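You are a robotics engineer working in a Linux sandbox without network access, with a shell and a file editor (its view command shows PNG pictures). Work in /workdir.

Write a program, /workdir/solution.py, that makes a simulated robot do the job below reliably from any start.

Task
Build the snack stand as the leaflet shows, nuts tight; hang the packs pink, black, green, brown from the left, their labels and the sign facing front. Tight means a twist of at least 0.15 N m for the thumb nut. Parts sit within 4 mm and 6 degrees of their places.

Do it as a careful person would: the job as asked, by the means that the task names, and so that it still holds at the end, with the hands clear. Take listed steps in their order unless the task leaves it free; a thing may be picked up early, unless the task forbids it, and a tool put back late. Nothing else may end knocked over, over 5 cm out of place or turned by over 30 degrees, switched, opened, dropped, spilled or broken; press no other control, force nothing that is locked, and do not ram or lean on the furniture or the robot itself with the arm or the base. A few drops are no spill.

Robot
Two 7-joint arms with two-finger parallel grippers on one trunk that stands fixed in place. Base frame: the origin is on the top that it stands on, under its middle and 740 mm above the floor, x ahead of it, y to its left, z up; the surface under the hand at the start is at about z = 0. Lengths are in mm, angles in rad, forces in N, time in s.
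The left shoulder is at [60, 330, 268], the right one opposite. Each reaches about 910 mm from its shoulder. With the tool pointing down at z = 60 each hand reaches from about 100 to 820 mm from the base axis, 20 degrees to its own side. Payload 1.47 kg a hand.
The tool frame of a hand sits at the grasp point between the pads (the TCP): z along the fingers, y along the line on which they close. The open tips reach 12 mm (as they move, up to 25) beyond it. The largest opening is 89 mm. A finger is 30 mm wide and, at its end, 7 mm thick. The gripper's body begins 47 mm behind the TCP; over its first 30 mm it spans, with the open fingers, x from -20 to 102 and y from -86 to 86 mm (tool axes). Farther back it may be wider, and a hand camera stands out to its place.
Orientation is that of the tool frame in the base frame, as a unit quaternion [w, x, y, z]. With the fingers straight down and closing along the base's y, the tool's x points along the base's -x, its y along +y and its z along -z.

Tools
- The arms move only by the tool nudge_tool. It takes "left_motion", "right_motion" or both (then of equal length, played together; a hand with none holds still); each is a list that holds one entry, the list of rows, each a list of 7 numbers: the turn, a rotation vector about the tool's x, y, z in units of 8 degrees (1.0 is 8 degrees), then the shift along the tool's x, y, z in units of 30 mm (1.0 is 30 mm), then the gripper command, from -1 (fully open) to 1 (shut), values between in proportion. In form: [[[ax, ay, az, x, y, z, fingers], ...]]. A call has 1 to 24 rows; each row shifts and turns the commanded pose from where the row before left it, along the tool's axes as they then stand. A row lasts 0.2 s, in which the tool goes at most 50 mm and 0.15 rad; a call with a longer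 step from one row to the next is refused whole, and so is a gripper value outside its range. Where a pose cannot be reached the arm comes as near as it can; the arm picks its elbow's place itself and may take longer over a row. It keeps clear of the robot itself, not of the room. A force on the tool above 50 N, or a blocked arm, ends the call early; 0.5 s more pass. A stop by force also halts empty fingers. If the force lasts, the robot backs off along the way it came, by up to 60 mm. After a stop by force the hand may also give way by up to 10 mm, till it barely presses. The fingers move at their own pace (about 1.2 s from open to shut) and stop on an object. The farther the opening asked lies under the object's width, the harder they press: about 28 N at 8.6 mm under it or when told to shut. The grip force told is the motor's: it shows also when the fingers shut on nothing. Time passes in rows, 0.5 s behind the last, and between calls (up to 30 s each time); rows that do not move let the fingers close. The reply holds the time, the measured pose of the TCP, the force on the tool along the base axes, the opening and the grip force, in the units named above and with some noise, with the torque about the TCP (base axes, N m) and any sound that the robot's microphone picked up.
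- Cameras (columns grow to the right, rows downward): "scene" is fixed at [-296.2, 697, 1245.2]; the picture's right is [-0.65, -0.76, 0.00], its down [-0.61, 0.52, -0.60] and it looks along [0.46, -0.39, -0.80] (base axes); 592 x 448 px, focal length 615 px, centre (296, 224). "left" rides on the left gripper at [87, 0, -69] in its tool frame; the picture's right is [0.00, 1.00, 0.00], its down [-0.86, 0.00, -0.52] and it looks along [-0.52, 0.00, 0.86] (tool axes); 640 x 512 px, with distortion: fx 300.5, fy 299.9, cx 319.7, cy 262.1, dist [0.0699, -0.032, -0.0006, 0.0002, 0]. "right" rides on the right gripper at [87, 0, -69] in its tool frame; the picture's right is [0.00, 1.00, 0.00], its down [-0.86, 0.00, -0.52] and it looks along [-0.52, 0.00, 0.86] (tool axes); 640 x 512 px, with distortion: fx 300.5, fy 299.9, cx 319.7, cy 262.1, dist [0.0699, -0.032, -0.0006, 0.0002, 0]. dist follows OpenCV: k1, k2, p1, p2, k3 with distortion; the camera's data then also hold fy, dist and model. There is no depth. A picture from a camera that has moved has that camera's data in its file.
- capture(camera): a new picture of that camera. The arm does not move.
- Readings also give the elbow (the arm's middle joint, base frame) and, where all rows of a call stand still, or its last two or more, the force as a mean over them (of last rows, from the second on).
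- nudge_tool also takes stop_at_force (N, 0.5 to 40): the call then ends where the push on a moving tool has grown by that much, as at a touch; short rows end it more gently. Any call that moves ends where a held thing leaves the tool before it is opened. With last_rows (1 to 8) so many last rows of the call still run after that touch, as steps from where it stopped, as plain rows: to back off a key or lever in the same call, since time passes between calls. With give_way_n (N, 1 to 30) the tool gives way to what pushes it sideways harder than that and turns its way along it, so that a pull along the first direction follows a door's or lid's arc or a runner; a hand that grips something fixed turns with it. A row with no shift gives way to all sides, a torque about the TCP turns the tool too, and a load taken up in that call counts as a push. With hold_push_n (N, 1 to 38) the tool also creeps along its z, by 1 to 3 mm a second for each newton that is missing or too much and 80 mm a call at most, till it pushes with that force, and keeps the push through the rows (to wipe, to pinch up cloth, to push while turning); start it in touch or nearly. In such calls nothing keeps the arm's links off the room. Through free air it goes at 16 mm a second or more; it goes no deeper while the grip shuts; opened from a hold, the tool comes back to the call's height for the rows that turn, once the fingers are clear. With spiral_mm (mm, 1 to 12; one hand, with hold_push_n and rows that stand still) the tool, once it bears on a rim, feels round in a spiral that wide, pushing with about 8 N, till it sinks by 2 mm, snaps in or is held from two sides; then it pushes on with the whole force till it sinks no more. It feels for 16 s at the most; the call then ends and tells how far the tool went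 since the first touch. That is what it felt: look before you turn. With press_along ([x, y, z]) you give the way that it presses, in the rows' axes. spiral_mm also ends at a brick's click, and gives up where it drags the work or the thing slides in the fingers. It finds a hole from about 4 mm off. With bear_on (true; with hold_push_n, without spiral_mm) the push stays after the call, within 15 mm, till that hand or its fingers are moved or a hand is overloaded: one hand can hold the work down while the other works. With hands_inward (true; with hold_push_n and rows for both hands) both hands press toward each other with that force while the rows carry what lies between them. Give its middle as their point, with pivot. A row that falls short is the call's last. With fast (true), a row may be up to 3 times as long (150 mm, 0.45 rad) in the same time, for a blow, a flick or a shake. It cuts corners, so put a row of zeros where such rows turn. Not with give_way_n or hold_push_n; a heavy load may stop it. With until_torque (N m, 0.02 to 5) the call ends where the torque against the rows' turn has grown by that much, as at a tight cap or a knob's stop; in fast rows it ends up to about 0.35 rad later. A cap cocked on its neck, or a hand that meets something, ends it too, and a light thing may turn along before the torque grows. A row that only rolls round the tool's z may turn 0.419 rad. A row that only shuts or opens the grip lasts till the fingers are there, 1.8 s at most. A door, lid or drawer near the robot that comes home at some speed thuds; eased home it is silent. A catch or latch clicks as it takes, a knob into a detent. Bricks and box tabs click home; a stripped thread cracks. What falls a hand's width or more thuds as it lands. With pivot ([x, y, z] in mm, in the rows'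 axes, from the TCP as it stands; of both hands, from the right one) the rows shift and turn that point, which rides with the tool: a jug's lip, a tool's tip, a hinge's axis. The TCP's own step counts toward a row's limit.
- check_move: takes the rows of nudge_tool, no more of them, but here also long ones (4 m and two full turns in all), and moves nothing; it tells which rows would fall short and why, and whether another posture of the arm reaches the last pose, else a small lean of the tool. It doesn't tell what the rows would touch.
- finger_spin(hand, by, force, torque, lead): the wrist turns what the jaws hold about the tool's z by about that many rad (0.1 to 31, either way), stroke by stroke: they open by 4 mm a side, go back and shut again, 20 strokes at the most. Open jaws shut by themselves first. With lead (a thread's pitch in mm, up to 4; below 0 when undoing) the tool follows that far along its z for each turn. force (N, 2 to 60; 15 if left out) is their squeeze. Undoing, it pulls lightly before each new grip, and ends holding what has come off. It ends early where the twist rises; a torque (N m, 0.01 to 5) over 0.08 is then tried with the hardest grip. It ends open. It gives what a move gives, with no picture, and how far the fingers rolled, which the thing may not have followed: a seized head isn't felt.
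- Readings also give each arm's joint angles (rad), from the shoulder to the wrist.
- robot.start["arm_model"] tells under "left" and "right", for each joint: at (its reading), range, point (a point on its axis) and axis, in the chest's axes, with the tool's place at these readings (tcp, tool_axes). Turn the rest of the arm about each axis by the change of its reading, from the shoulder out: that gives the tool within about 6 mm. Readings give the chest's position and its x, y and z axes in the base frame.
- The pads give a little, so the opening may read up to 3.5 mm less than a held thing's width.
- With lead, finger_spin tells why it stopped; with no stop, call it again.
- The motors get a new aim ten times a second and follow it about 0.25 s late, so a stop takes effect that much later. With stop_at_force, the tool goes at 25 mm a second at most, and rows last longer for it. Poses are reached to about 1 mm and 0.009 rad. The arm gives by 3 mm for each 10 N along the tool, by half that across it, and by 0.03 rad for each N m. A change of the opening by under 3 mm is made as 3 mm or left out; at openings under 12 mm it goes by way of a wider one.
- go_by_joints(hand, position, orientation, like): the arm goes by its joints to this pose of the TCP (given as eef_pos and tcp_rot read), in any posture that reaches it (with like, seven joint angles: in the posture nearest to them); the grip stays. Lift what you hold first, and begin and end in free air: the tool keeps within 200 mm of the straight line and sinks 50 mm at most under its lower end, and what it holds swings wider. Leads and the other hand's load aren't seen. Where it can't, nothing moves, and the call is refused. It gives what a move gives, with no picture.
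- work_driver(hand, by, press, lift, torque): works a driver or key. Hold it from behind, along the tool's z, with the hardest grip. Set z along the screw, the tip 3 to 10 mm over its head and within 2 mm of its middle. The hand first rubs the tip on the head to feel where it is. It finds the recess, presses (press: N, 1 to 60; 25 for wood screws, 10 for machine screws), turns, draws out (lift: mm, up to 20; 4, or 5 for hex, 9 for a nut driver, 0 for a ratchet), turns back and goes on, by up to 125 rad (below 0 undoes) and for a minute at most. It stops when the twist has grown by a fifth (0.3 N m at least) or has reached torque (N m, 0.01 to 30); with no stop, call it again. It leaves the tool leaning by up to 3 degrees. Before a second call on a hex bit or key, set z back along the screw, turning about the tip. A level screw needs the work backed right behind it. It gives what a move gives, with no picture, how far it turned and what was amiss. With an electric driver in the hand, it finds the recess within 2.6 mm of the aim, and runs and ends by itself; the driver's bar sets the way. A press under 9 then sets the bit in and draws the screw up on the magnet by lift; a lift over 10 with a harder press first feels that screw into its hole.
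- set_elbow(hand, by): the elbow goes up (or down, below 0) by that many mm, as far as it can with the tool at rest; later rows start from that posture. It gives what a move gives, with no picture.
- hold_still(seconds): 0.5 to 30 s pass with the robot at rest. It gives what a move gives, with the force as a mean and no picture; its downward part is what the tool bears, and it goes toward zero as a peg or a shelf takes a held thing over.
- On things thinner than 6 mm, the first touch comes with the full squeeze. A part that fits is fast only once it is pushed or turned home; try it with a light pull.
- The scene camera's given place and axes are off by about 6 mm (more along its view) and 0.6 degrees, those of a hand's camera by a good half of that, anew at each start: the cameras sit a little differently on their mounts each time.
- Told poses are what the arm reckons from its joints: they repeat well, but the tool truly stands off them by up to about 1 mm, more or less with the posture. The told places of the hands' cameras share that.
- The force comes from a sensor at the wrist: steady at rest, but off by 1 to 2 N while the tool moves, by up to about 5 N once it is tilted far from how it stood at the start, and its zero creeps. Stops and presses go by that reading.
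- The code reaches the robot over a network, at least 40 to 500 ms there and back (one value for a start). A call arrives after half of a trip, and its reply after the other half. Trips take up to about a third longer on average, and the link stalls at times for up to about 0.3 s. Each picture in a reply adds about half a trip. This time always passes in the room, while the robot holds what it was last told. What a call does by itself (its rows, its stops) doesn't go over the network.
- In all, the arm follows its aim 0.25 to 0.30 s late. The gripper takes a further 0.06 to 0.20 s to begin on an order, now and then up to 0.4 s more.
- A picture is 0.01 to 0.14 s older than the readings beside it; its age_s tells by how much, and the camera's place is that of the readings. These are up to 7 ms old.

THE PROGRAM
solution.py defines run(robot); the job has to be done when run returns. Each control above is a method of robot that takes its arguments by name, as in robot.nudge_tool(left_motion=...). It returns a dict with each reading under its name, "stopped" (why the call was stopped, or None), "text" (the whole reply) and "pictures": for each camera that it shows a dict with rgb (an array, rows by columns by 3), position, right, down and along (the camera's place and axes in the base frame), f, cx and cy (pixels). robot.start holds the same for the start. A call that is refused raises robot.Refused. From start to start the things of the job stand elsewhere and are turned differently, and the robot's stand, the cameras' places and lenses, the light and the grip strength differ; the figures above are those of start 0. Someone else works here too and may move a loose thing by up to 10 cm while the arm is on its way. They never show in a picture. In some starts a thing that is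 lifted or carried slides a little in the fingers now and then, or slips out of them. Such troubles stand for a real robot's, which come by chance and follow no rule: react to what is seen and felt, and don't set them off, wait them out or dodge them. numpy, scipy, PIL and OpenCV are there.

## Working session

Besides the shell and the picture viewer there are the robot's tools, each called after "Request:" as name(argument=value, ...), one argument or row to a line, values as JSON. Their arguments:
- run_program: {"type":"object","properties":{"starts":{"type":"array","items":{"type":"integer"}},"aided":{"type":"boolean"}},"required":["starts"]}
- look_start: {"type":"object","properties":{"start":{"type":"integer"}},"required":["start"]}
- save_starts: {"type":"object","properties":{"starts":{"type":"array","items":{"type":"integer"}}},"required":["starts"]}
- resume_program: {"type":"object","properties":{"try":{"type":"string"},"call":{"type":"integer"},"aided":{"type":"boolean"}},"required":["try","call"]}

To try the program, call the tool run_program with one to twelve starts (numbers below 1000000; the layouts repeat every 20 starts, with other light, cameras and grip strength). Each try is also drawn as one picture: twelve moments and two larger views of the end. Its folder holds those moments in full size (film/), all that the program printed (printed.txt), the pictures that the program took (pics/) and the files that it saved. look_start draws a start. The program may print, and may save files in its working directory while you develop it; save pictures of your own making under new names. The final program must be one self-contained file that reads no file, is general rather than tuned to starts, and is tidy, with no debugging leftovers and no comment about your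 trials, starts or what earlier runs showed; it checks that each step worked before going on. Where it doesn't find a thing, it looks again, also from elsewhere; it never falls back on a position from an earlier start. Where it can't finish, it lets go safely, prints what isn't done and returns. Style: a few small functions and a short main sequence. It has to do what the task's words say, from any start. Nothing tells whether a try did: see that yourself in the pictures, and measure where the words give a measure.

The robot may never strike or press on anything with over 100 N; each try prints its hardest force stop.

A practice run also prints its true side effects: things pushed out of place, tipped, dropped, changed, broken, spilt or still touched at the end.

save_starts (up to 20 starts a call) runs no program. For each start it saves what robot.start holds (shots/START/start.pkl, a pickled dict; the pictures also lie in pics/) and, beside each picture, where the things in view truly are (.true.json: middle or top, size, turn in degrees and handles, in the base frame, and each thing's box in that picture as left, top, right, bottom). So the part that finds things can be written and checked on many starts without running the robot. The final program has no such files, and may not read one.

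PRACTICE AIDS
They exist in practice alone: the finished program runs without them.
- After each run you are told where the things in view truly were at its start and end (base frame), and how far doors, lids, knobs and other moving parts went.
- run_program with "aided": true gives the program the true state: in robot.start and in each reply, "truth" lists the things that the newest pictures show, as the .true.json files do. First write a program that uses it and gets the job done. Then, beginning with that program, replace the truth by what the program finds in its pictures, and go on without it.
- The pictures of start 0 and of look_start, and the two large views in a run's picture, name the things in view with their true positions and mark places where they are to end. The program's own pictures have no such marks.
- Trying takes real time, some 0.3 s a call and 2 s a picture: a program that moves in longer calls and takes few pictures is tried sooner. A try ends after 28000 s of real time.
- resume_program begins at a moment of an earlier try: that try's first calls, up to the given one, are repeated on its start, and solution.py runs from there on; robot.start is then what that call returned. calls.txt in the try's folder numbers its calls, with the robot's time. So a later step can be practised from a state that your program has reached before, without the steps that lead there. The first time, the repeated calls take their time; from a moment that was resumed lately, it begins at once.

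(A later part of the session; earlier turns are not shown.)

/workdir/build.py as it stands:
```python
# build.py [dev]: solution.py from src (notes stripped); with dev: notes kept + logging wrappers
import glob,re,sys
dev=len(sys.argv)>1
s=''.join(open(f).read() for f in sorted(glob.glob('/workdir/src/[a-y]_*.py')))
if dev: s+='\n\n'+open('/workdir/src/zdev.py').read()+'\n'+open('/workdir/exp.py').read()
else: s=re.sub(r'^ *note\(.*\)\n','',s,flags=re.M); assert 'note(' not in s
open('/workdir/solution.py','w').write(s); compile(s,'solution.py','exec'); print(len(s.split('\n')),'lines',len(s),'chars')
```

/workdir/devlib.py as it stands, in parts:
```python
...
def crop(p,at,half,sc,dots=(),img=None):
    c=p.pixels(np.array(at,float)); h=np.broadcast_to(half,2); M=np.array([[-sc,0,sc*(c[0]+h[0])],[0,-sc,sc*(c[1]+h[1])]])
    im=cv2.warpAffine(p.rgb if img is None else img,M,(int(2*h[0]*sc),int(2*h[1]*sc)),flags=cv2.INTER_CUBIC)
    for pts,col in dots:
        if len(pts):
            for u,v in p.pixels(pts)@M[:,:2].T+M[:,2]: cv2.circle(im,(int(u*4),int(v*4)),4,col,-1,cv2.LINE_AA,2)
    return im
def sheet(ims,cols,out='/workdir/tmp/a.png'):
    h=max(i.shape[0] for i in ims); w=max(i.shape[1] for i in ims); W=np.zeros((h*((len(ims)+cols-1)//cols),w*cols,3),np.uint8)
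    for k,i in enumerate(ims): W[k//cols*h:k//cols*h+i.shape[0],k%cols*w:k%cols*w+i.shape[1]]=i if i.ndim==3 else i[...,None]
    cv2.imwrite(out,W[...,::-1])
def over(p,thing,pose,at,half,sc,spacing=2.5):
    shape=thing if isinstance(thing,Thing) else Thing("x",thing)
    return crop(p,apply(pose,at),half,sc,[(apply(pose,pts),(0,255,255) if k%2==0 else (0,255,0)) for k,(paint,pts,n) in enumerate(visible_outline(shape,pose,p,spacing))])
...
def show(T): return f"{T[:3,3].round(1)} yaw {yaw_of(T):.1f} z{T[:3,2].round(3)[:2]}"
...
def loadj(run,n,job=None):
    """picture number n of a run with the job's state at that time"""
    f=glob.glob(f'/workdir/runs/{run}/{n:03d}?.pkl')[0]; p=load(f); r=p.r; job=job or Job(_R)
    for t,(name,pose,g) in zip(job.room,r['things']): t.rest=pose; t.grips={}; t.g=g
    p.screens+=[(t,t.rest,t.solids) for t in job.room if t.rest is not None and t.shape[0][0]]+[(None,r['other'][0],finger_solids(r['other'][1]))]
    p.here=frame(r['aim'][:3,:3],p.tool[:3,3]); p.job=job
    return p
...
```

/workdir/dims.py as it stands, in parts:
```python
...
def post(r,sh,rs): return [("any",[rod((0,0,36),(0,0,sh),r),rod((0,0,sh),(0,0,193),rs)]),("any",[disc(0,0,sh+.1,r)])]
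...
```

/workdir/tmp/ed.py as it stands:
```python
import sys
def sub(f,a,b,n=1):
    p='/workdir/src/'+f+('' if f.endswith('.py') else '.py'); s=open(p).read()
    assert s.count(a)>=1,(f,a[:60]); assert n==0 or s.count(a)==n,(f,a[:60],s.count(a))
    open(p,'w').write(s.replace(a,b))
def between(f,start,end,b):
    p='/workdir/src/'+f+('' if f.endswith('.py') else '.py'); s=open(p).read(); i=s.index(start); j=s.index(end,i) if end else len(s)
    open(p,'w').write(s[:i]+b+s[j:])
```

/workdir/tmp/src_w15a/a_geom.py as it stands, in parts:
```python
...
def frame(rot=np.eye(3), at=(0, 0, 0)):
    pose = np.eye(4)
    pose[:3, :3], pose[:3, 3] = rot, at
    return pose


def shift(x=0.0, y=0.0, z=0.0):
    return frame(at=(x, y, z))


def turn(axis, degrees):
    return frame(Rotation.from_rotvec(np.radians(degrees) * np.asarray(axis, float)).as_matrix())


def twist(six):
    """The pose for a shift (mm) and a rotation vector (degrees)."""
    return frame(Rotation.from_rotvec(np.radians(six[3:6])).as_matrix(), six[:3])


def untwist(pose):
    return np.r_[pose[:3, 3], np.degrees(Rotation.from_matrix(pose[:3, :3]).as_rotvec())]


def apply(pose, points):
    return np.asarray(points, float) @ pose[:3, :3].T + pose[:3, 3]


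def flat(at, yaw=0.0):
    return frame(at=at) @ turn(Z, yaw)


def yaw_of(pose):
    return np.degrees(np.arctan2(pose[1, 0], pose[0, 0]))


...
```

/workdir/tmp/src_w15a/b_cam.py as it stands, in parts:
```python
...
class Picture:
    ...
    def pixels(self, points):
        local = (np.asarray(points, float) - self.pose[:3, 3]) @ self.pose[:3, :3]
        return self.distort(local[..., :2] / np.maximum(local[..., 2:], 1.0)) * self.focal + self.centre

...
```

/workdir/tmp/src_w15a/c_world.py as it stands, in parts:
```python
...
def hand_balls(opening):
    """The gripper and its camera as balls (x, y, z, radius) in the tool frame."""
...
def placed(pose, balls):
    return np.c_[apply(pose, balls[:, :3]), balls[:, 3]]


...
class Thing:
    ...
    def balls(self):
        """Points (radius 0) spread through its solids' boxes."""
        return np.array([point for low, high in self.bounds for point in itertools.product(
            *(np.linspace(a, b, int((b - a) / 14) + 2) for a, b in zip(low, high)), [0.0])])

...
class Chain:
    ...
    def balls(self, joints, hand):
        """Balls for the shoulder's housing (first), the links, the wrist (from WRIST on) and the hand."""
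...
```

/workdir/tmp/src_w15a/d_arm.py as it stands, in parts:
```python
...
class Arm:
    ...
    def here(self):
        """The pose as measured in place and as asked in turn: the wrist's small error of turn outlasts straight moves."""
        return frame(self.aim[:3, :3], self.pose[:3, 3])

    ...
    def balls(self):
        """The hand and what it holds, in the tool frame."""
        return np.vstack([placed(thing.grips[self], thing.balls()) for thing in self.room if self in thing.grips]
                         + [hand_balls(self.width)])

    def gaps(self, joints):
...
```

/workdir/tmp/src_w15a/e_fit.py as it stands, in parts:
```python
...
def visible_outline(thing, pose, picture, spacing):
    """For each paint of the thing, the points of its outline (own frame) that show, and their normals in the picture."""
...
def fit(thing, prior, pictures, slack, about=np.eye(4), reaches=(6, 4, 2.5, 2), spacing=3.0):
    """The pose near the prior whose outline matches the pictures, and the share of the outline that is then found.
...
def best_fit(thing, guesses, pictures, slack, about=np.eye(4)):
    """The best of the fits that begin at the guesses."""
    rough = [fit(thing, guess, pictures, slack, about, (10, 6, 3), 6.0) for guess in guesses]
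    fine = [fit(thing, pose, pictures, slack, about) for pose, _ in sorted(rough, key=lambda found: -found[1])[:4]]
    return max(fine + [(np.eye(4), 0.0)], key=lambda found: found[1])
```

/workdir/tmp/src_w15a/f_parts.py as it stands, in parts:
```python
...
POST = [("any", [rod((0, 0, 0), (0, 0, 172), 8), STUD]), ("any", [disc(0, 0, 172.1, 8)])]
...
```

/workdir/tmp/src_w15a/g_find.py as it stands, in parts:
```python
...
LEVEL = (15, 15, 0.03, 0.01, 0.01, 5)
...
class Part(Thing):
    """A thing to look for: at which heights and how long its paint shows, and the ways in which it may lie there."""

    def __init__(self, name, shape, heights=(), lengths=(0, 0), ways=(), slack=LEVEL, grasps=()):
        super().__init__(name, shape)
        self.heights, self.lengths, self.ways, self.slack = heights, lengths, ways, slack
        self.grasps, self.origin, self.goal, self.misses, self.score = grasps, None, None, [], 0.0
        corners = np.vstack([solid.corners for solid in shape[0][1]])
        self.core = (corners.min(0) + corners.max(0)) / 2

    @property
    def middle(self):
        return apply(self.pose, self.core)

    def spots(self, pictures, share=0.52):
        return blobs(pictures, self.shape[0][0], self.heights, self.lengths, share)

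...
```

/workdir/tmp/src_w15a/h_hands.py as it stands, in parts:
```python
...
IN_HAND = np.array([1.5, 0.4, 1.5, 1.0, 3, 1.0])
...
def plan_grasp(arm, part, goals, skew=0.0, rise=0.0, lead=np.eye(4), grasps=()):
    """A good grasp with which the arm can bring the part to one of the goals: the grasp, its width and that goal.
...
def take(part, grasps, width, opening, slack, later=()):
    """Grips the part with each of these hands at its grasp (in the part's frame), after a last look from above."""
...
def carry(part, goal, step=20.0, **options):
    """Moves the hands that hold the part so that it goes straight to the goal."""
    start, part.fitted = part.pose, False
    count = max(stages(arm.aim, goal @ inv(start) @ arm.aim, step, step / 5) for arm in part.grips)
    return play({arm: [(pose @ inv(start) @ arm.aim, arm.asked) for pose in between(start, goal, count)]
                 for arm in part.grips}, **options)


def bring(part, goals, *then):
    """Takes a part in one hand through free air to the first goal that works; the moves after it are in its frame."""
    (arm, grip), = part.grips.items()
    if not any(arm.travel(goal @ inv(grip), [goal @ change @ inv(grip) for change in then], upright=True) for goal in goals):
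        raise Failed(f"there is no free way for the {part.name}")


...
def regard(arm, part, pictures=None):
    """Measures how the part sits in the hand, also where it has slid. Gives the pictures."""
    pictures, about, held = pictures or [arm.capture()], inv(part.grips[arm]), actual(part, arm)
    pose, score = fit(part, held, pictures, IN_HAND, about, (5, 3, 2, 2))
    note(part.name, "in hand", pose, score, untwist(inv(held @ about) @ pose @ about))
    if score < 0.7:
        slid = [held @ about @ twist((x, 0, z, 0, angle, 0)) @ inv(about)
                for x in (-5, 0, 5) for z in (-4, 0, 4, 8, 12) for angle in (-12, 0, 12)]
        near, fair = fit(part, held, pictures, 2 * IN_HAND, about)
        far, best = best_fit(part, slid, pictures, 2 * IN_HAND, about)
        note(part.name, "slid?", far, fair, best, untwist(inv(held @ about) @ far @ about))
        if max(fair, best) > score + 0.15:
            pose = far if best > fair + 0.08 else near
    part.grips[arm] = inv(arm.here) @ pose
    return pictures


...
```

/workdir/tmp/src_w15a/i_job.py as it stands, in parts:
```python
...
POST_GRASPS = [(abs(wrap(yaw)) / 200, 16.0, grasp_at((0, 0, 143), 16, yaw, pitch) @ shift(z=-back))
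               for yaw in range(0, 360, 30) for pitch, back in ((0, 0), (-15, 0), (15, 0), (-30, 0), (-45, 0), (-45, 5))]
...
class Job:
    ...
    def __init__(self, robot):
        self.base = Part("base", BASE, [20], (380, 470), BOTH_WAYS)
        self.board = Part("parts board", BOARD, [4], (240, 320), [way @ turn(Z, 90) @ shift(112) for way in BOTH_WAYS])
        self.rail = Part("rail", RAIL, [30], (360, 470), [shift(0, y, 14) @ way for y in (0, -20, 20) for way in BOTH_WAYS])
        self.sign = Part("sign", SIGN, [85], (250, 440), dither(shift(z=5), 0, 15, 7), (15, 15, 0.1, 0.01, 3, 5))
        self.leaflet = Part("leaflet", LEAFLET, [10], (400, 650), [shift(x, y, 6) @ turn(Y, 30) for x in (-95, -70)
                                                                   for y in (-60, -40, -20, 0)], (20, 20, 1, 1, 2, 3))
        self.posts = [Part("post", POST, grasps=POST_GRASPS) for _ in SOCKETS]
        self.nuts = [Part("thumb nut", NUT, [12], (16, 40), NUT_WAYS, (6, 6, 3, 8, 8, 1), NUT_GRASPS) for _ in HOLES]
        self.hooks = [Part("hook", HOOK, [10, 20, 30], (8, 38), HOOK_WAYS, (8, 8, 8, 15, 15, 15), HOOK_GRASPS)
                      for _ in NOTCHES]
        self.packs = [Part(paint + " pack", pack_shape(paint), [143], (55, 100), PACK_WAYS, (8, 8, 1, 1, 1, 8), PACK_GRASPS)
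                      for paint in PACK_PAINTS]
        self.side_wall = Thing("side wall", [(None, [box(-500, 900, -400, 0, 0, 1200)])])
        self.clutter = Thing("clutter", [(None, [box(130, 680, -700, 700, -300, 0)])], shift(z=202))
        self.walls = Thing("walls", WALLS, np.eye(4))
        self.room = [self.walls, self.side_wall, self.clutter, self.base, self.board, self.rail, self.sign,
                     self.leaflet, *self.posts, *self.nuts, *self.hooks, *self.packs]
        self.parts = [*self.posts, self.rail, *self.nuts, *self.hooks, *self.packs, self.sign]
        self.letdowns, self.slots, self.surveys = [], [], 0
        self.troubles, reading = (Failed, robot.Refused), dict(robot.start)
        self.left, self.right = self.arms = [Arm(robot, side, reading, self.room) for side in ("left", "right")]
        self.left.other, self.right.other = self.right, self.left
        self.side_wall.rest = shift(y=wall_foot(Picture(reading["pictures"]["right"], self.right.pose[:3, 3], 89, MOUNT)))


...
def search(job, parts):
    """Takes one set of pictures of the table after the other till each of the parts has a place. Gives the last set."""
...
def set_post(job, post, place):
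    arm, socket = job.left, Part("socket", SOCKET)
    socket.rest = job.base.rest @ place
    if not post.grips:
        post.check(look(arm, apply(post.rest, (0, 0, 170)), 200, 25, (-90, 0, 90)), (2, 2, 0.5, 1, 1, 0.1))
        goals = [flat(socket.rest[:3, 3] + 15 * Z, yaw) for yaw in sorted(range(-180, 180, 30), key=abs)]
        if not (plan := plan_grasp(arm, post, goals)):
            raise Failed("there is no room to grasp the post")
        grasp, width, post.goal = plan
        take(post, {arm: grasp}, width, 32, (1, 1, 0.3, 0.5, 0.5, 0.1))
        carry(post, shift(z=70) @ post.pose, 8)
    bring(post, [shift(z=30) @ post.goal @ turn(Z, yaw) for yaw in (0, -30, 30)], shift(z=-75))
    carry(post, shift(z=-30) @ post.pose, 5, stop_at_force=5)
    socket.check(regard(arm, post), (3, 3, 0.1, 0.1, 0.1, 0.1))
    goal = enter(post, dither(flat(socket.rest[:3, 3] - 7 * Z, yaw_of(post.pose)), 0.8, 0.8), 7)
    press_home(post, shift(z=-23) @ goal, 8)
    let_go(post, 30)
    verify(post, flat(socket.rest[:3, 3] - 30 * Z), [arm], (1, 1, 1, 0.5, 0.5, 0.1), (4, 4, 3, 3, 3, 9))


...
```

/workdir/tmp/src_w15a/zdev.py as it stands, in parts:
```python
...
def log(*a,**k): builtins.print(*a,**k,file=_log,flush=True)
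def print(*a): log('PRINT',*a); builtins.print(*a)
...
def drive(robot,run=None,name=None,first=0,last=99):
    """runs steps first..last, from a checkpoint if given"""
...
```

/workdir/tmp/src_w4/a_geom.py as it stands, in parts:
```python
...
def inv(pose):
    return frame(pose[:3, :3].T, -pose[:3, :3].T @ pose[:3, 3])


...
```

```bash
cd /workdir && cat > tmp/w6.py <<'E'
from devlib import *
import re
cases=[('053_start281',102),('053_start281',145),('053_start281',188),('036_start213',62),('038_start224',49),('041_start260',43),('041_start278',42),('053_start281',43)]
ims=[]
for run,n in cases:
    p=loadj(run,n); post=[t for t in p.job.posts if t.g][0]; g=post.g['left']; held=p.here@g; about=inv(g)
    nominal=inv(POST_GRASPS[0][2]); t0=time.time()
    slid=[held@about@twist((x,0,z,0,a,0))@inv(about) for x in(-5,0,5) for z in range(-4,25,4) for a in range(-24,25,12)]
    far,best=best_fit(post,slid,[p],2*IN_HAND,about)
    print(run,n,show(far),round(best,2),untwist(inv(held@about)@far@about).round(1),'bottom in tool',(inv(p.here)@far)[:3,3].round(1),round(time.time()-t0,1))
    im=p.rgb.copy()
    for paint,pts,nn in visible_outline(post,far,p,3):
        for u,v in p.pixels(apply(far,pts)): cv2.circle(im,(int(u),int(v)),1,(0,255,255),-1)
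    ims.append(cv2.resize(im[150:430,240:400],None,fx=2,fy=2))
sheet(ims[:4],4)
E
./py tmp/w6.py
```

```text
053_start281 102 [ 334.5 -256.1   43. ] yaw 0.1 z[-0.43 -0.01] 0.64 [ -0.7  -0.   23.8  -0.6 -25.2  -0.2] bottom in tool [-72.3   1.8 175.8] 3.0
053_start281 145 [ 267.6 -255.3   35.6] yaw 0.2 z[-0.09 -0.02] 0.85 [ 1.4 -1.5 21.  -1.2 -4.9 -0.7] bottom in tool [-73.7   3.2 174.1] 3.7
053_start281 188 [428.4 258.7  59.3] yaw 4.0 z[-0.02 -0.01] 0.8 [-2.4 -0.1  3.   0.1 -1.3 -0.5] bottom in tool [-78.    3.6 173. ] 4.0
036_start213 62 [ 251.8 -185.8   28.2] yaw -0.1 z[-0.01  0.  ] 0.84 [-0.3 -0.1 22.9  0.2 -0.4  0.1] bottom in tool [ -1.6  -0.7 190.9] 3.8
038_start224 49 [325.  117.5  34.1] yaw 0.6 z[ 0. -0.] 0.84 [ 0.1  0.  16.5 -0.2  0.  -0.6] bottom in tool [  0.2   0.6 184.5] 3.2
041_start260 43 [276.9 180.2  36.1] yaw 0.5 z[-0.01 -0.01] 0.87 [ 0.3 -0.  14.5 -0.3 -0.5 -0.5] bottom in tool [ -1.2   0.8 182.5] 4.6
041_start278 42 [237.9  64.6  34.7] yaw 0.5 z[0. 0.] 0.8 [-0.9  0.  16.3  0.1  0.1 -0.5] bottom in tool [ -0.7  -0.3 184.3] 3.6
053_start281 43 [250.8 122.   52.1] yaw 0.3 z[-0.01  0.  ] 0.84 [ 1.1  0.1 -1.2  0.1 -0.4 -0.3] bottom in tool [ -0.1  -0.2 166.8] 4.6
```

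View /workdir/tmp/a.png

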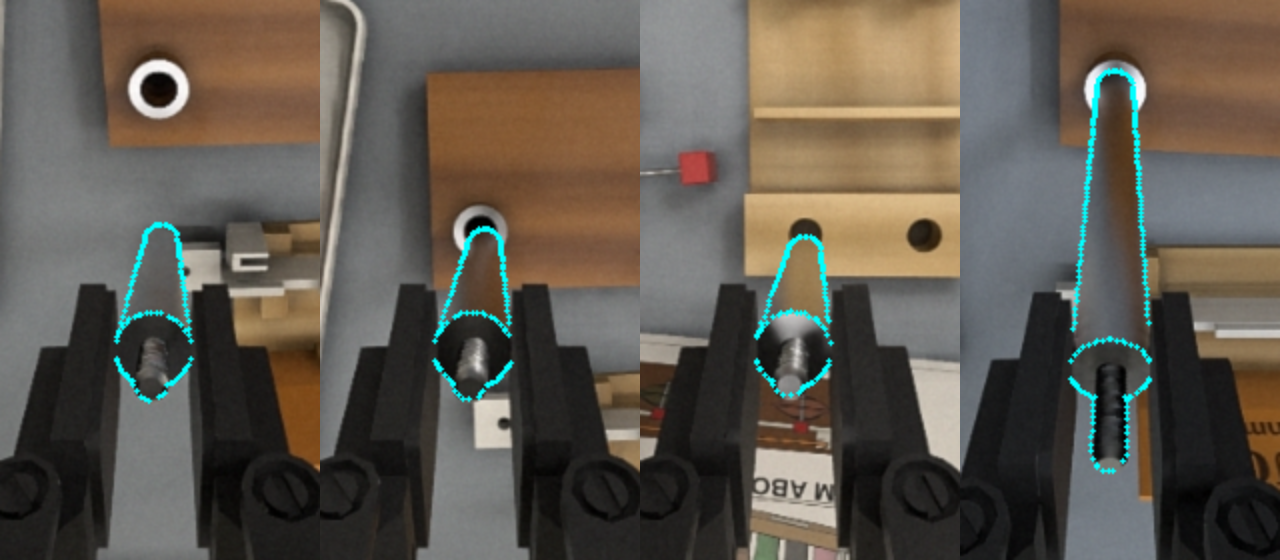

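```bash
cd /workdir && cat > tmp/e1.py <<'E'
from ed import *
sub('g_find','''    """A thing to look for: at which heights and how long its paint shows, and the ways in which it may lie there."""

    def __init__(self, name, shape, heights=(), lengths=(0, 0), ways=(), slack=LEVEL, grasps=()):
        super().__init__(name, shape)
        self.heights, self.lengths, self.ways, self.slack = heights, lengths, ways, slack
''','''    """A thing to look for: at which heights and how long its paint shows, and the ways in which it may lie there.

    slide tells by how many mm and degrees it may shift in the fingers and still be held."""

    def __init__(self, name, shape, heights=(), lengths=(0, 0), ways=(), slack=LEVEL, grasps=(), slide=12):
        super().__init__(name, shape)
        self.heights, self.lengths, self.ways, self.slack, self.slide = heights, lengths, ways, slack, slide
''')
sub('h_hands',"""        slid = [held @ about @ twist((x, 0, z, 0, angle, 0)) @ inv(about)
                for x in (-5, 0, 5) for z in (-4, 0, 4, 8, 12) for angle in (-12, 0, 12)]
""","""        slid = [held @ about @ twist((x, 0, z, 0, angle, 0)) @ inv(about) for x in (-5, 0, 5)
                for z in range(-4, part.slide + 1, 4) for angle in range(-part.slide, part.slide + 1, 12)]
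""")
sub('d_arm','''        """The hand and what it holds, in the tool frame."""
        return np.vstack([placed(thing.grips[self], thing.balls()) for thing in self.room if self in thing.grips]
                         + [hand_balls(self.width)])
''','''        """The hand and what it holds, also where that may have slid far out, in the tool frame."""
        return np.vstack([placed(shift(z=out) @ part.grips[self], part.balls()) for part in self.room if self in part.grips
                          for out in range(0, part.slide, 20)] + [hand_balls(self.width)])
''')
sub('i_job','Part("post", POST, grasps=POST_GRASPS)','Part("post", POST, grasps=POST_GRASPS, slide=24)')
sub('i_job',"""plan_grasp(arm, post, goals)):""","""plan_grasp(arm, post, goals, rise=95)):""")
sub('i_job',"""        take(post, {arm: grasp}, width, 32, (1, 1, 0.3, 0.5, 0.5, 0.1))
        carry(post, shift(z=70) @ post.pose, 8)
    bring(post, [shift(z=30) @ post.goal @ turn(Z, yaw) for yaw in (0, -30, 30)], shift(z=-75))
    carry(post, shift(z=-30) @ post.pose, 5, stop_at_force=5)
""","""        take(post, {arm: grasp}, width, 32, (1, 1, 0.3, 0.5, 0.5, 0.1), [shift(z=95)])
        carry(post, shift(z=95) @ post.pose, 8)
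    bring(post, [shift(z=45) @ post.goal @ turn(Z, yaw) for yaw in (0, -30, 30)], shift(z=-90))
    regard(arm, post)
    carry(post, flat(post.goal[:3, 3], yaw_of(post.pose)), 5, stop_at_force=5)
""")
E
PYTHONPATH=tmp python tmp/e1.py; awk 'length>125{print FILENAME": "FNR": "$0}' src/[a-k]_*.py; cat dryall; (WALL=28 timeout 550 ./dryall 0,1 2>&1 | tail -22)
```

```text
#!/bin/bash
cd /workdir; ./py dry.py $1 0 1 2 3 4 5 6 7 8 9 > tmp/dry_0.txt 2>&1 & ./py dry.py $1 10 11 12 13 14 15 16 17 18 19 > tmp/dry_1.txt 2>&1; wait; cat tmp/dry_0.txt tmp/dry_1.txt
0 0:L0 14post 1:L0 8othe 5s
1 0:L-0 14post 1:L-0 31othe 5s
2 0:L-0 14post 1:L-0 42base 6s
3 0:L-0 14post slack0.09 1:L-0 42base 4s
4 0:L0 14post 1:L0 42base 5s
5 0:L-0 14post 1:L-0 42base 4s
6 0:L0 14post 1:L0 42base 6s
7 0:L-0 14post 1:L-0 30othe 5s
8 0:L-0 14post 1:L1 42base 5s
9 0:L0 14post 1:L0 36othe 5s
10 0:L-0 14post 1:L-0 27othe 6s
11 0:L-0 14post 1:L-0 8othe 4s
12 0:L0 14post 1:L0 42base 5s
13 0:L-0 14post 1:L-0 38othe 5s
14 0:L-0 14post 1:L-0 42base 4s
15 0:L-0 14post 1:L-0 42base 5s
16 0:L-0 14post 1:L-0 42base 7s
17 0:L0 14post 1:L0 42base 5s
18 0:L0 14post 1:L-1 42base slack0.08 6s
19 0:L-0 14post 1:L-0 42base 4s
```

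```bash
cd /workdir && cat > exp.py <<'E'
def run(robot):
    try: drive(robot,first=0,last=1)
    except Exception as e:
        log(traceback.format_exc()); builtins.print('CRASH',repr(e)[:200])
E
python build.py dev
```

```text
1864 lines 96839 chars
```

Request:
run_program(
  starts=[281,213,224,278],
)

```text
start 281: the program ran to its end; ended at 315 s after 117 calls; force stops 0; side effects: none; picture: runs/054_start281/film.png
truly, at the start (base frame, mm): stand base middle [234.0, -68.0, 18.0], turned -88.0 degrees; post middle [419.0, 322.0, 101.0], turned -86.0 degrees; post middle [423.0, 258.0, 101.0], turned -86.0 degrees; notched rail middle [356.0, -54.0, 29.0], turned 92.0 degrees; stand sign middle [431.0, -30.0, 50.0], turned -86.0 degrees; hook middle [256.0, 312.0, 27.0], turned -86.0 degrees; pink wafer hang pack middle [306.0, -396.0, 77.0], turned -100.0 degrees; hook middle [260.0, 248.0, 27.0], turned -86.0 degrees; hook middle [366.0, 368.0, 30.0], turned 12.0 degrees; green wafer hang pack middle [367.0, -407.0, 77.0], turned -100.0 degrees; hook middle [394.0, 174.0, 16.0], turned 9.0 degrees; chocolate wafer hang pack middle [245.0, -386.0, 77.0], turned -100.0 degrees; thumb nut middle [192.0, 308.0, 10.0], turned -86.0 degrees; thumb nut middle [196.0, 244.0, 10.0], turned -86.0 degrees; leaflet middle [590.0, 306.0, 133.0], turned -91.0 degrees; rail rest middle [395.0, -33.0, 13.0], turned -86.0 degrees
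truly, at the end (base frame, mm): stand base middle [234.0, -68.0, 18.0], turned -88.0 degrees; post middle [250.0, 122.0, 103.0], turned -84.0 degrees; post middle [261.0, -258.0, 103.0], turned -90.0 degrees; notched rail middle [356.0, -54.0, 29.0], turned 92.0 degrees; stand sign middle [431.0, -30.0, 50.0], turned -86.0 degrees; hook middle [256.0, 312.0, 27.0], turned -86.0 degrees; pink wafer hang pack middle [306.0, -396.0, 77.0], turned -100.0 degrees; hook middle [260.0, 248.0, 27.0], turned -86.0 degrees; spiral biscuit hang pack middle [184.0, -375.0, 77.0], turned -100.0 degrees; hook middle [366.0, 368.0, 30.0], turned 12.0 degrees; green wafer hang pack middle [367.0, -407.0, 77.0], turned -100.0 degrees; hook middle [394.0, 174.0, 16.0], turned 9.0 degrees; chocolate wafer hang pack middle [245.0, -386.0, 77.0], turned -100.0 degrees; thumb nut middle [192.0, 308.0, 10.0], turned -86.0 degrees; thumb nut middle [196.0, 244.0, 10.0], turned -86.0 degrees
post: it slipped from the left hand

start 213: the program ran to its end; ended at 171 s after 73 calls; force stops 0; side effects: none; picture: runs/054_start213/film.png
truly, at the start (base frame, mm): stand base middle [239.0, 5.0, 18.0], turned -93.0 degrees; post middle [412.0, 357.0, 101.0], turned -90.0 degrees; post middle [412.0, 293.0, 101.0], turned -90.0 degrees; notched rail middle [388.0, -13.0, 29.0], turned -90.0 degrees; stand sign middle [445.0, -13.0, 50.0], turned -90.0 degrees; hook middle [250.0, 357.0, 27.0], turned -90.0 degrees; pink wafer hang pack middle [337.0, -339.0, 77.0], turned -91.0 degrees; hook middle [346.0, 240.0, 9.0], turned -17.0 degrees; spiral biscuit hang pack middle [213.0, -336.0, 77.0], turned -91.0 degrees; hook middle [346.0, 390.0, 20.0], turned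 -120.0 degrees; green wafer hang pack middle [399.0, -340.0, 77.0], turned -91.0 degrees; hook middle [325.0, 293.0, 26.0], turned -90.0 degrees; chocolate wafer hang pack middle [276.0, -338.0, 77.0], turned -91.0 degrees; thumb nut middle [159.0, 365.0, 9.0], turned -31.0 degrees; rail rest middle [409.0, -13.0, 13.0], turned -90.0 degrees; pouch tray middle [306.0, -338.0, 9.0], turned -91.0 degrees
truly, at the end (base frame, mm): stand base middle [239.0, 5.0, 18.0], turned -93.0 degrees; post middle [272.0, 194.0, 103.0], turned -83.0 degrees; post middle [250.0, -186.0, 103.0], turned -90.0 degrees; notched rail middle [388.0, -13.0, 29.0], turned -90.0 degrees; stand sign middle [445.0, -13.0, 50.0], turned -90.0 degrees; hook middle [249.0, 357.0, 27.0], turned -90.0 degrees; pink wafer hang pack middle [337.0, -339.0, 77.0], turned -91.0 degrees; hook middle [346.0, 240.0, 9.0], turned -17.0 degrees; spiral biscuit hang pack middle [213.0, -336.0, 77.0], turned -91.0 degrees; hook middle [346.0, 390.0, 20.0], turned -120.0 degrees; green wafer hang pack middle [399.0, -340.0, 77.0], turned -91.0 degrees; hook middle [325.0, 293.0, 27.0], turned -90.0 degrees; chocolate wafer hang pack middle [276.0, -338.0, 77.0], turned -91.0 degrees; thumb nut middle [159.0, 365.0, 9.0], turned -31.0 degrees; thumb nut middle [188.0, 273.0, 10.0], turned 56.0 degrees

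start 224: the program ran to its end; ended at 204 s after 81 calls; force stops 0; side effects: none; picture: runs/054_start224/film.png
truly, at the start (base frame, mm): stand base middle [281.0, -69.0, 18.0], turned -97.0 degrees; post middle [475.0, 305.0, 101.0], turned -93.0 degrees; post middle [471.0, 242.0, 101.0], turned -93.0 degrees; notched rail middle [427.0, -83.0, 29.0], turned -90.0 degrees; stand sign middle [485.0, -83.0, 50.0], turned -90.0 degrees; hook middle [394.0, 334.0, 24.0], turned -38.0 degrees; pink wafer hang pack middle [376.0, -386.0, 77.0], turned -89.0 degrees; hook middle [355.0, 175.0, 9.0], turned 11.0 degrees; spiral biscuit hang pack middle [252.0, -387.0, 77.0], turned -89.0 degrees; hook middle [257.0, 275.0, 20.0], turned -93.0 degrees; green wafer hang pack middle [438.0, -386.0, 77.0], turned -89.0 degrees; hook middle [384.0, 247.0, 26.0], turned -93.0 degrees; chocolate wafer hang pack middle [314.0, -387.0, 77.0], turned -89.0 degrees; thumb nut middle [239.0, 318.0, 10.0], turned 54.0 degrees; thumb nut middle [248.0, 222.0, 10.0], turned 161.0 degrees; pouch tray middle [345.0, -387.0, 9.0], turned -89.0 degrees
truly, at the end (base frame, mm): stand base middle [281.0, -69.0, 18.0], turned -97.0 degrees; post middle [325.0, 117.0, 103.0], turned -90.0 degrees; post middle [281.0, -261.0, 103.0], turned -90.0 degrees; notched rail middle [427.0, -83.0, 29.0], turned -90.0 degrees; stand sign middle [485.0, -83.0, 50.0], turned -90.0 degrees; hook middle [394.0, 334.0, 24.0], turned -38.0 degrees; pink wafer hang pack middle [376.0, -386.0, 77.0], turned -89.0 degrees; hook middle [355.0, 175.0, 9.0], turned 11.0 degrees; spiral biscuit hang pack middle [252.0, -387.0, 77.0], turned -89.0 degrees; hook middle [257.0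, 275.0, 20.0], turned -93.0 degrees; green wafer hang pack middle [438.0, -386.0, 77.0], turned -89.0 degrees; hook middle [384.0, 247.0, 27.0], turned -93.0 degrees; chocolate wafer hang pack middle [314.0, -387.0, 77.0], turned -89.0 degrees; thumb nut middle [239.0, 318.0, 10.0], turned 54.0 degrees; thumb nut middle [248.0, 222.0, 10.0], turned 161.0 degrees

start 278: the program ran to its end; ended at 276 s after 122 calls; force stops 0; side effects: none; picture: runs/054_start278/film.png
truly, at the start (base frame, mm): stand base middle [234.0, -127.0, 18.0], turned -85.0 degrees; post middle [418.0, 245.0, 101.0], turned -92.0 degrees; post middle [416.0, 182.0, 101.0], turned -92.0 degrees; notched rail middle [369.0, -112.0, 29.0], turned -92.0 degrees; stand sign middle [426.0, -114.0, 50.0], turned -92.0 degrees; hook middle [205.0, 251.0, 20.0], turned -158.0 degrees; pink wafer hang pack middle [308.0, -467.0, 77.0], turned -105.0 degrees; hook middle [253.0, 188.0, 27.0], turned -92.0 degrees; spiral biscuit hang pack middle [188.0, -436.0, 77.0], turned -105.0 degrees; hook middle [330.0, 249.0, 26.0], turned -92.0 degrees; green wafer hang pack middle [368.0, -483.0, 77.0], turned -105.0 degrees; hook middle [328.0, 185.0, 26.0], turned -92.0 degrees; chocolate wafer hang pack middle [249.0, -452.0, 77.0], turned -105.0 degrees; thumb nut middle [374.0, 290.0, 8.0], turned 25.0 degrees; thumb nut middle [188.0, 191.0, 10.0], turned -92.0 degrees; rail rest middle [390.0, -113.0, 13.0], turned -92.0 degrees
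truly, at the end (base frame, mm): stand base middle [234.0, -127.0, 18.0], turned -85.0 degrees; post middle [237.0, 64.0, 103.0], turned -90.0 degrees; post middle [273.0, -314.0, 103.0], turned -120.0 degrees; notched rail middle [369.0, -112.0, 29.0], turned -92.0 degrees; stand sign middle [426.0, -114.0, 50.0], turned -92.0 degrees; hook middle [205.0, 251.0, 20.0], turned -158.0 degrees; pink wafer hang pack middle [308.0, -467.0, 77.0], turned -105.0 degrees; hook middle [253.0, 188.0, 27.0], turned -92.0 degrees; spiral biscuit hang pack middle [188.0, -436.0, 77.0], turned -105.0 degrees; hook middle [330.0, 249.0, 27.0], turned -92.0 degrees; green wafer hang pack middle [368.0, -483.0, 77.0], turned -105.0 degrees; hook middle [328.0, 185.0, 27.0], turned -92.0 degrees; chocolate wafer hang pack middle [249.0, -452.0, 77.0], turned -105.0 degrees; thumb nut middle [374.0, 290.0, 8.0], turned 25.0 degrees; thumb nut middle [188.0, 191.0, 10.0], turned -92.0 degrees
post: the post doesn't go in
```

```bash
cd /workdir; for s in 281 213 224 278; do echo "== $s"; grep -E "in hand|slid|socket check|\* enter|\* home|PRINT|^-- " runs/054_start$s/log.txt | cut -c1-170; done
```

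```text
== 281
-- step 0 set_post
PRINT post: it slipped from the left hand
    * post in hand [251.4 122.   96.3] y0.0 z[-0.006 -0.003] 0.81 [ 0.391 -0.007 -0.759 -0.159 -0.34  -0.04 ]
    * post in hand [250.7 121.7  50.8] y0.1 z[-0.    -0.001] 0.82 [ 0.104  0.033 -0.101 -0.031 -0.016 -0.05 ]
    * socket check [250.2 122.   36. ] y1.7 z[-0.  0.] 0.8 [-0.168  0.271  0.001 -0.    -0.001 -0.   ]
    * enter -1.49
    * home -0.19
-- step 1 set_post
    * post in hand [ 263.2 -257.4   97.2] y0.0 z[-0.002 -0.002] 0.73 [-0.134 -0.004 -0.86  -0.102 -0.135 -0.004]
    * post in hand [ 261.9 -257.6   51. ] y0.1 z[-0.001 -0.001] 0.82 [ 0.235  0.014 -0.155 -0.078 -0.052 -0.054]
    * socket check [ 260.8 -257.7   36. ] y1.7 z[-0.  0.] 0.8 [-1.021  0.43   0.001 -0.    -0.001  0.   ]
    * enter -0.66
    * home -0.16
== 213
-- step 0 set_post
    * post in hand [271.9 193.5  95. ] y-0.0 z[-0.001  0.001] 0.86 [ 0.114  0.012  0.941  0.074 -0.045  0.029]
    * post in hand [271.5 193.9  51. ] y-0.0 z[0.    0.002] 0.85 [ 0.127  0.006 -0.056  0.087  0.023  0.009]
    * socket check [272.  193.6  36. ] y-3.3 z[-0. -0.] 0.8 [-0.185 -0.395  0.001  0.    -0.001  0.   ]
    * enter -1.01
    * home 0.09
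-- step 1 set_post
    * post in hand [ 249.7 -185.4   95.8] y-0.0 z[-0.001  0.002] 0.79 [ 0.218  0.056 -0.08   0.088 -0.039  0.039]
    * post in hand [ 249.8 -185.5   51. ] y-0.1 z[-0.     0.001] 0.85 [ 0.11   0.    -0.072  0.069 -0.025  0.021]
    * socket check [ 249.5 -186.    36. ] y-3.3 z[-0. -0.] 0.81 [-0.661 -0.629  0.    -0.    -0.     0.   ]
    * enter -1.04
    * home -0.04
== 224
-- step 0 set_post
    * post in hand [324.  117.6  95.8] y0.1 z[ 0.002 -0.003] 0.84 [ 0.121 -0.051 -0.482 -0.153  0.102 -0.073]
    * post in hand [323.8 117.6  51.7] y0.2 z[ 0.004 -0.002] 0.82 [ 0.32   0.015 -0.283 -0.14   0.216 -0.084]
    * socket check [324.7 117.1  36. ] y-6.6 z[-0. -0.] 0.77 [-0.192 -0.112  0.002  0.    -0.001  0.   ]
    * enter -2.36
    * home 0.04
-- step 1 set_post
    * post in hand [ 282.2 -260.2   96.3] y-0.1 z[-0.008 -0.002] 0.68 [ 0.092 -0.138 -0.462 -0.119 -0.443  0.088]
    * post slid? [ 282.2 -260.2   96.3] y-0.5 z[-0.008 -0.002] 0.68 0.68 [ 0.147 -0.141 -0.501 -0.124 -0.457  0.453]
    * post in hand [ 280.3 -260.3   51.7] y-0.2 z[ 0.002 -0.001] 0.78 [ 0.224  0.031 -0.142 -0.051  0.137  0.072]
    * socket check [ 280.9 -260.3   36. ] y-6.6 z[-0. -0.] 0.79 [-0.3   -0.033  0.001  0.    -0.001  0.   ]
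    * enter -1.58
    * home 0.02
== 278
-- step 0 set_post
    * post in hand [237.9  64.3  96.3] y0.1 z[-0.006 -0.001] 0.77 [ 0.342  0.089 -0.648 -0.053 -0.358 -0.086]
    * post in hand [237.   63.4  50.5] y0.1 z[-0.     0.004] 0.8 [ 0.131 -0.008 -0.134  0.248 -0.011 -0.045]
    * socket check [237.6  64.4  36. ] y5.4 z[-0.  0.] 0.79 [ 0.523  0.209  0.001  0.    -0.001  0.   ]
    * enter -2.2
    * home -0.0
-- step 1 set_post
    * post in hand [ 274.9 -314.5   96. ] y-29.9 z[-0.008  0.007] 0.63 [ 0.384  0.098  0.104  0.098 -0.632 -0.125]
    * post slid? [ 274.8 -314.5   96.1] y-29.6 z[-0.008  0.008] 0.64 0.64 [ 0.381  0.098  0.083  0.051 -0.628 -0.396]
    * post in hand [ 272.1 -314.5   50.5] y-29.9 z[0.009 0.   ] 0.64 [-0.598 -0.124  0.561  0.293  0.453 -0.03 ]
    * post slid? [ 272.2 -314.6   50.4] y-29.6 z[ 0.011 -0.001] 0.63 0.63 [-1.012 -0.203  0.826  0.183  0.575 -0.399]
    * socket check [ 274.2 -314.    36. ] y5.4 z[-0.  0.] 0.76 [ 1.139 -0.027  0.002 -0.001 -0.001  0.   ]
    * enter 6.46
    * enter 6.46
    * enter 6.46
    * enter 6.36
    * enter 6.66
    * enter 6.46
    * enter 6.36
    * enter 6.16
    * enter 6.26
    * enter 6.36
    * enter 6.36
    * enter 6.46
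    * enter 6.06
PRINT post: the post doesn't go in
    * post in hand [ 273.8 -313.7   96.3] y-29.9 z[ 0.003 -0.004] 0.58 [-0.88   0.216 -0.102 -0.142  0.252 -0.082]
    * post slid? [ 274.3 -314.    95.9] y-30.0 z[ 0.007 -0.007] 0.58 0.59 [-2.236  0.207  0.641 -0.128  0.547  0.041]
    * post in hand [ 268.5 -311.9   51. ] y-29.8 z[ 0.026 -0.017] 0.66 [ 0.082 -0.022 -0.244 -0.125  1.779  0.006]
    * post slid? [ 267.2 -310.9   51.1] y-29.7 z[ 0.03  -0.022] 0.65 0.66 [ 0.553 -0.109 -0.512 -0.255  2.134 -0.136]
    * socket check [ 274.2 -314.2   36. ] y5.4 z[-0.  0.] 0.74 [ 1.071 -0.202  0.002 -0.    -0.001  0.   ]
    * enter -3.9
    * home -0.3
```

```bash
cd /workdir && awk '/-- step 1/{f=1} f' runs/054_start278/log.txt | grep -vE "enter 6" | cut -c1-175 | sed -n '8,26p;48,66p'; cat > tmp/w6.py <<'E'
from devlib import *
import re
run='054_start278'
L=open(f'/workdir/runs/{run}/log.txt').read().split('\n')
ns=[int(re.search(r'#(\d+) picture',L[k-1]).group(1)) for k,l in enumerate(L) if 'post in hand' in l][2:]
ims=[];ims2=[]
for n in ns:
    p=loadj(run,n); post=[t for t in p.job.posts if t.g][0]; g=post.g['left']; held=p.here@g; about=inv(g)
    far,best=fit(post,held,[p],IN_HAND,about,(5,3,2,2))
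    print(n,best,'bottom in tool',(inv(p.here)@far)[:3,3].round(1))
    ims.append(over(p,post,far,(0,0,20),(35,45),5,6)); ims2.append(crop(p,apply(far,(0,0,20)),(35,45),5))
sheet(ims+ims2,4)
E
./py tmp/w6.py
```

```text
  #56 l go_by t148.3 p[408.8 182.7 215.7] y-2.4 z[ 0.258 -0.009] w33.3/0 F[0.3 0.3 0.1] M[-0.04  0.07 -0.01] [ 0.5 -0.5 -0.   2.6 -0.2  0.8 -2.6]   
  #57 picture 057l
    * post check [415.1 182.2   3.7] y-2.4 z[ 0.002 -0.002] 0.73 [ 0.465 -0.505  0.035 -0.024 -0.067 -0.   ]
  #58 l nudge4 t150.2 p[408.9 182.6 196. ] y-2.4 z[ 0.256 -0.009] w33.3/0 F[0.3 0.  0.2] M[0.   0.07 0.01]  {'stop_at_force': 6}  
  #59 l nudge9 t152.7 p[409.  182.5 170.8] y-2.4 z[ 0.258 -0.009] w33.3/0 F[0.  0.1 0.2] M[-0.01  0.02  0.  ]  {'stop_at_force': 6}  
  #60 l nudge1 t154.3 p[409.  182.4 170.9] y-2.4 z[ 0.258 -0.009] w16.0/20 F[0.2 0.2 0.2] M[-0.04  0.04  0.  ]    
  #61 l nudge12 t157.4 p[408.7 182.5 266.7] y-2.3 z[ 0.256 -0.009] w16.0/20 F[ 0.4  0.4 -0.9] M[-0.06  0.07 -0.01]    
  #62 l go_by t161.0 p[ 268.1 -310.3  263.3] y-30.0 z[ 0.228 -0.129] w16.0/21 F[ 0.2  0.1 -1. ] M[-0.01  0.06 -0.01] [ 1.3  0.6  0.1  1.2 -0.3  1.2 -2.3]   
  #63 picture 063l
    * post in hand [ 274.9 -314.5   96. ] y-29.9 z[-0.008  0.007] 0.63 [ 0.384  0.098  0.104  0.098 -0.632 -0.125]
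    * post slid? [ 274.8 -314.5   96.1] y-29.6 z[-0.008  0.008] 0.64 0.64 [ 0.381  0.098  0.083  0.051 -0.628 -0.396]
  #64 l nudge9 t169.4 p[ 267.8 -311.   218.3] y-30.0 z[ 0.216 -0.128] w16.0/21 F[ 0.1  0.2 -0.9] M[-0.01  0.06 -0.01]  {'stop_at_force': 5}  
  #65 picture 065l
    * post in hand [ 272.1 -314.5   50.5] y-29.9 z[0.009 0.   ] 0.64 [-0.598 -0.124  0.561  0.293  0.453 -0.03 ]
    * post slid? [ 272.2 -314.6   50.4] y-29.6 z[ 0.011 -0.001] 0.63 0.63 [-1.012 -0.203  0.826  0.183  0.575 -0.399]
    * socket check [ 274.2 -314.    36. ] y5.4 z[-0.  0.] 0.76 [ 1.139 -0.027  0.002 -0.001 -0.001  0.   ]
  #66 l nudge1 t175.0 p[ 268.  -310.2  218.4] y-30.1 z[ 0.222 -0.121] w16.0/21 F[ 0.1  0.  -0.8] M[ 0.04  0.07 -0.01]    
  #67 l nudge24 t179.8 p[ 267.4 -310.3  203.2] y-30.1 z[ 0.222 -0.123] w16.0/21 F[ 0.1 -0.2  0.7] M[-0.05  0.01  0.  ]  {'stop_at_force': 3.5} stopped in row 21 (left hand): t
  #68 l nudge1 t180.7 p[ 267.4 -309.8  206.4] y-30.1 z[ 0.22  -0.121] w16.0/21 F[ 0.1  0.2 -0.7] M[-0.03  0.05 -0.02]    
  #90 l nudge1 t210.9 p[ 269.3 -310.4  206.6] y-30.1 z[ 0.22  -0.121] w16.0/21 F[ 0.3 -0.2 -0.8] M[0.05 0.08 0.  ]    
  #91 l nudge12 t213.1 p[ 269.2 -310.5  203. ] y-30.1 z[ 0.222 -0.121] w16.0/21 F[0.4 0.  0.7] M[-0.01  0.04 -0.01]  {'stop_at_force': 3.5} stopped in row 8 (left hand): the f
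  #92 l nudge1 t214.0 p[ 269.4 -310.4  205.8] y-30.1 z[ 0.22  -0.121] w16.0/21 F[ 0.2 -0.1 -1.2] M[0.   0.05 0.  ]    
  #93 l nudge1 t214.9 p[ 267.  -309.7  206.6] y-30.1 z[ 0.222 -0.123] w16.0/21 F[ 0.3  0.2 -1. ] M[-0.03  0.07  0.  ]    
  #94 l nudge12 t217.1 p[ 267.6 -310.1  203.1] y-30.1 z[ 0.222 -0.123] w16.0/21 F[ 0.3 -0.1  0.4] M[0.02 0.06 0.01]  {'stop_at_force': 3.5} stopped in row 7 (left hand): the f
  #95 l nudge1 t218.0 p[ 267.3 -310.   205.8] y-30.1 z[ 0.222 -0.121] w16.0/21 F[ 0.3 -0.1 -0.9] M[0.   0.07 0.  ]    
  #96 l nudge1 t218.9 p[ 267.9 -312.3  205.7] y-30.1 z[ 0.22  -0.123] w16.0/21 F[-0.1  0.  -0.9] M[ 0.    0.02 -0.01]    
  #97 l nudge12 t221.2 p[ 268.2 -312.3  203.1] y-30.1 z[ 0.222 -0.123] w16.0/21 F[0.3 0.  0.4] M[-0.04  0.   -0.01]  {'stop_at_force': 3.5} stopped in row 8 (left hand): the f
  #98 l nudge1 t222.2 p[ 268.3 -312.2  205.6] y-30.1 z[ 0.222 -0.121] w16.0/21 F[ 0.2 -0.1 -0.9] M[0.01 0.07 0.  ]    
  #99 l nudge1 t223.1 p[ 269.7 -309.3  205.6] y-30.1 z[ 0.22  -0.121] w16.0/21 F[ 0.2  0.  -0.9] M[0.   0.05 0.  ]    
  #100 l nudge12 t225.3 p[ 269.7 -309.8  203.2] y-30.1 z[ 0.222 -0.123] w16.0/21 F[ 0.3 -0.3  0.5] M[0.01 0.02 0.  ]  {'stop_at_force': 3.5} stopped in row 8 (left hand): the 
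  #101 l nudge1 t226.3 p[ 269.6 -309.8  205.7] y-30.1 z[ 0.222 -0.121] w16.0/21 F[ 0.3  0.2 -1.1] M[-0.02  0.08 -0.01]    
  #102 l nudge1 t227.4 p[ 270.6 -312.3  206.1] y-30.1 z[ 0.222 -0.123] w16.0/21 F[ 0.3 -0.1 -1.2] M[0.   0.06 0.  ]    
  #103 l nudge12 t229.7 p[ 271.1 -312.3  202.8] y-30.1 z[ 0.222 -0.121] w16.0/21 F[ 0.5 -0.1  0.5] M[-0.03  0.04 -0.01]  {'stop_at_force': 3.5} stopped in row 8 (left hand): t
  #104 l nudge1 t230.7 p[ 270.4 -311.8  206. ] y-30.1 z[ 0.22  -0.121] w16.0/21 F[ 0.4  0.2 -1.2] M[-0.03  0.07 -0.01]    
PRINT post: the post doesn't go in
  #105 l nudge12 t233.8 p[ 270.5 -312.2  250.6] y-30.1 z[ 0.222 -0.121] w16.0/21 F[ 0.3  0.  -1.4] M[-0.02  0.07  0.  ]  {'stop_at_force': 12}  
  #106 l go_by t235.0 p[ 267.5 -310.7  263.7] y-30.1 z[ 0.222 -0.121] w16.0/21 F[ 0.2  0.  -1.1] M[0.   0.06 0.  ] [ 1.3  0.6  0.1  1.2 -0.2  1.2 -2.3]   
  #107 picture 107l
63 0.6309501969926606 bottom in tool [ 35.6  -0.3 163.6]
65 0.6372946047073683 bottom in tool [ 36.3  -1.2 163.9]
107 0.5799466667072481 bottom in tool [ 36.1  -0.7 163.6]
109 0.6556585386599247 bottom in tool [ 41.3  -0.3 162.2]
```

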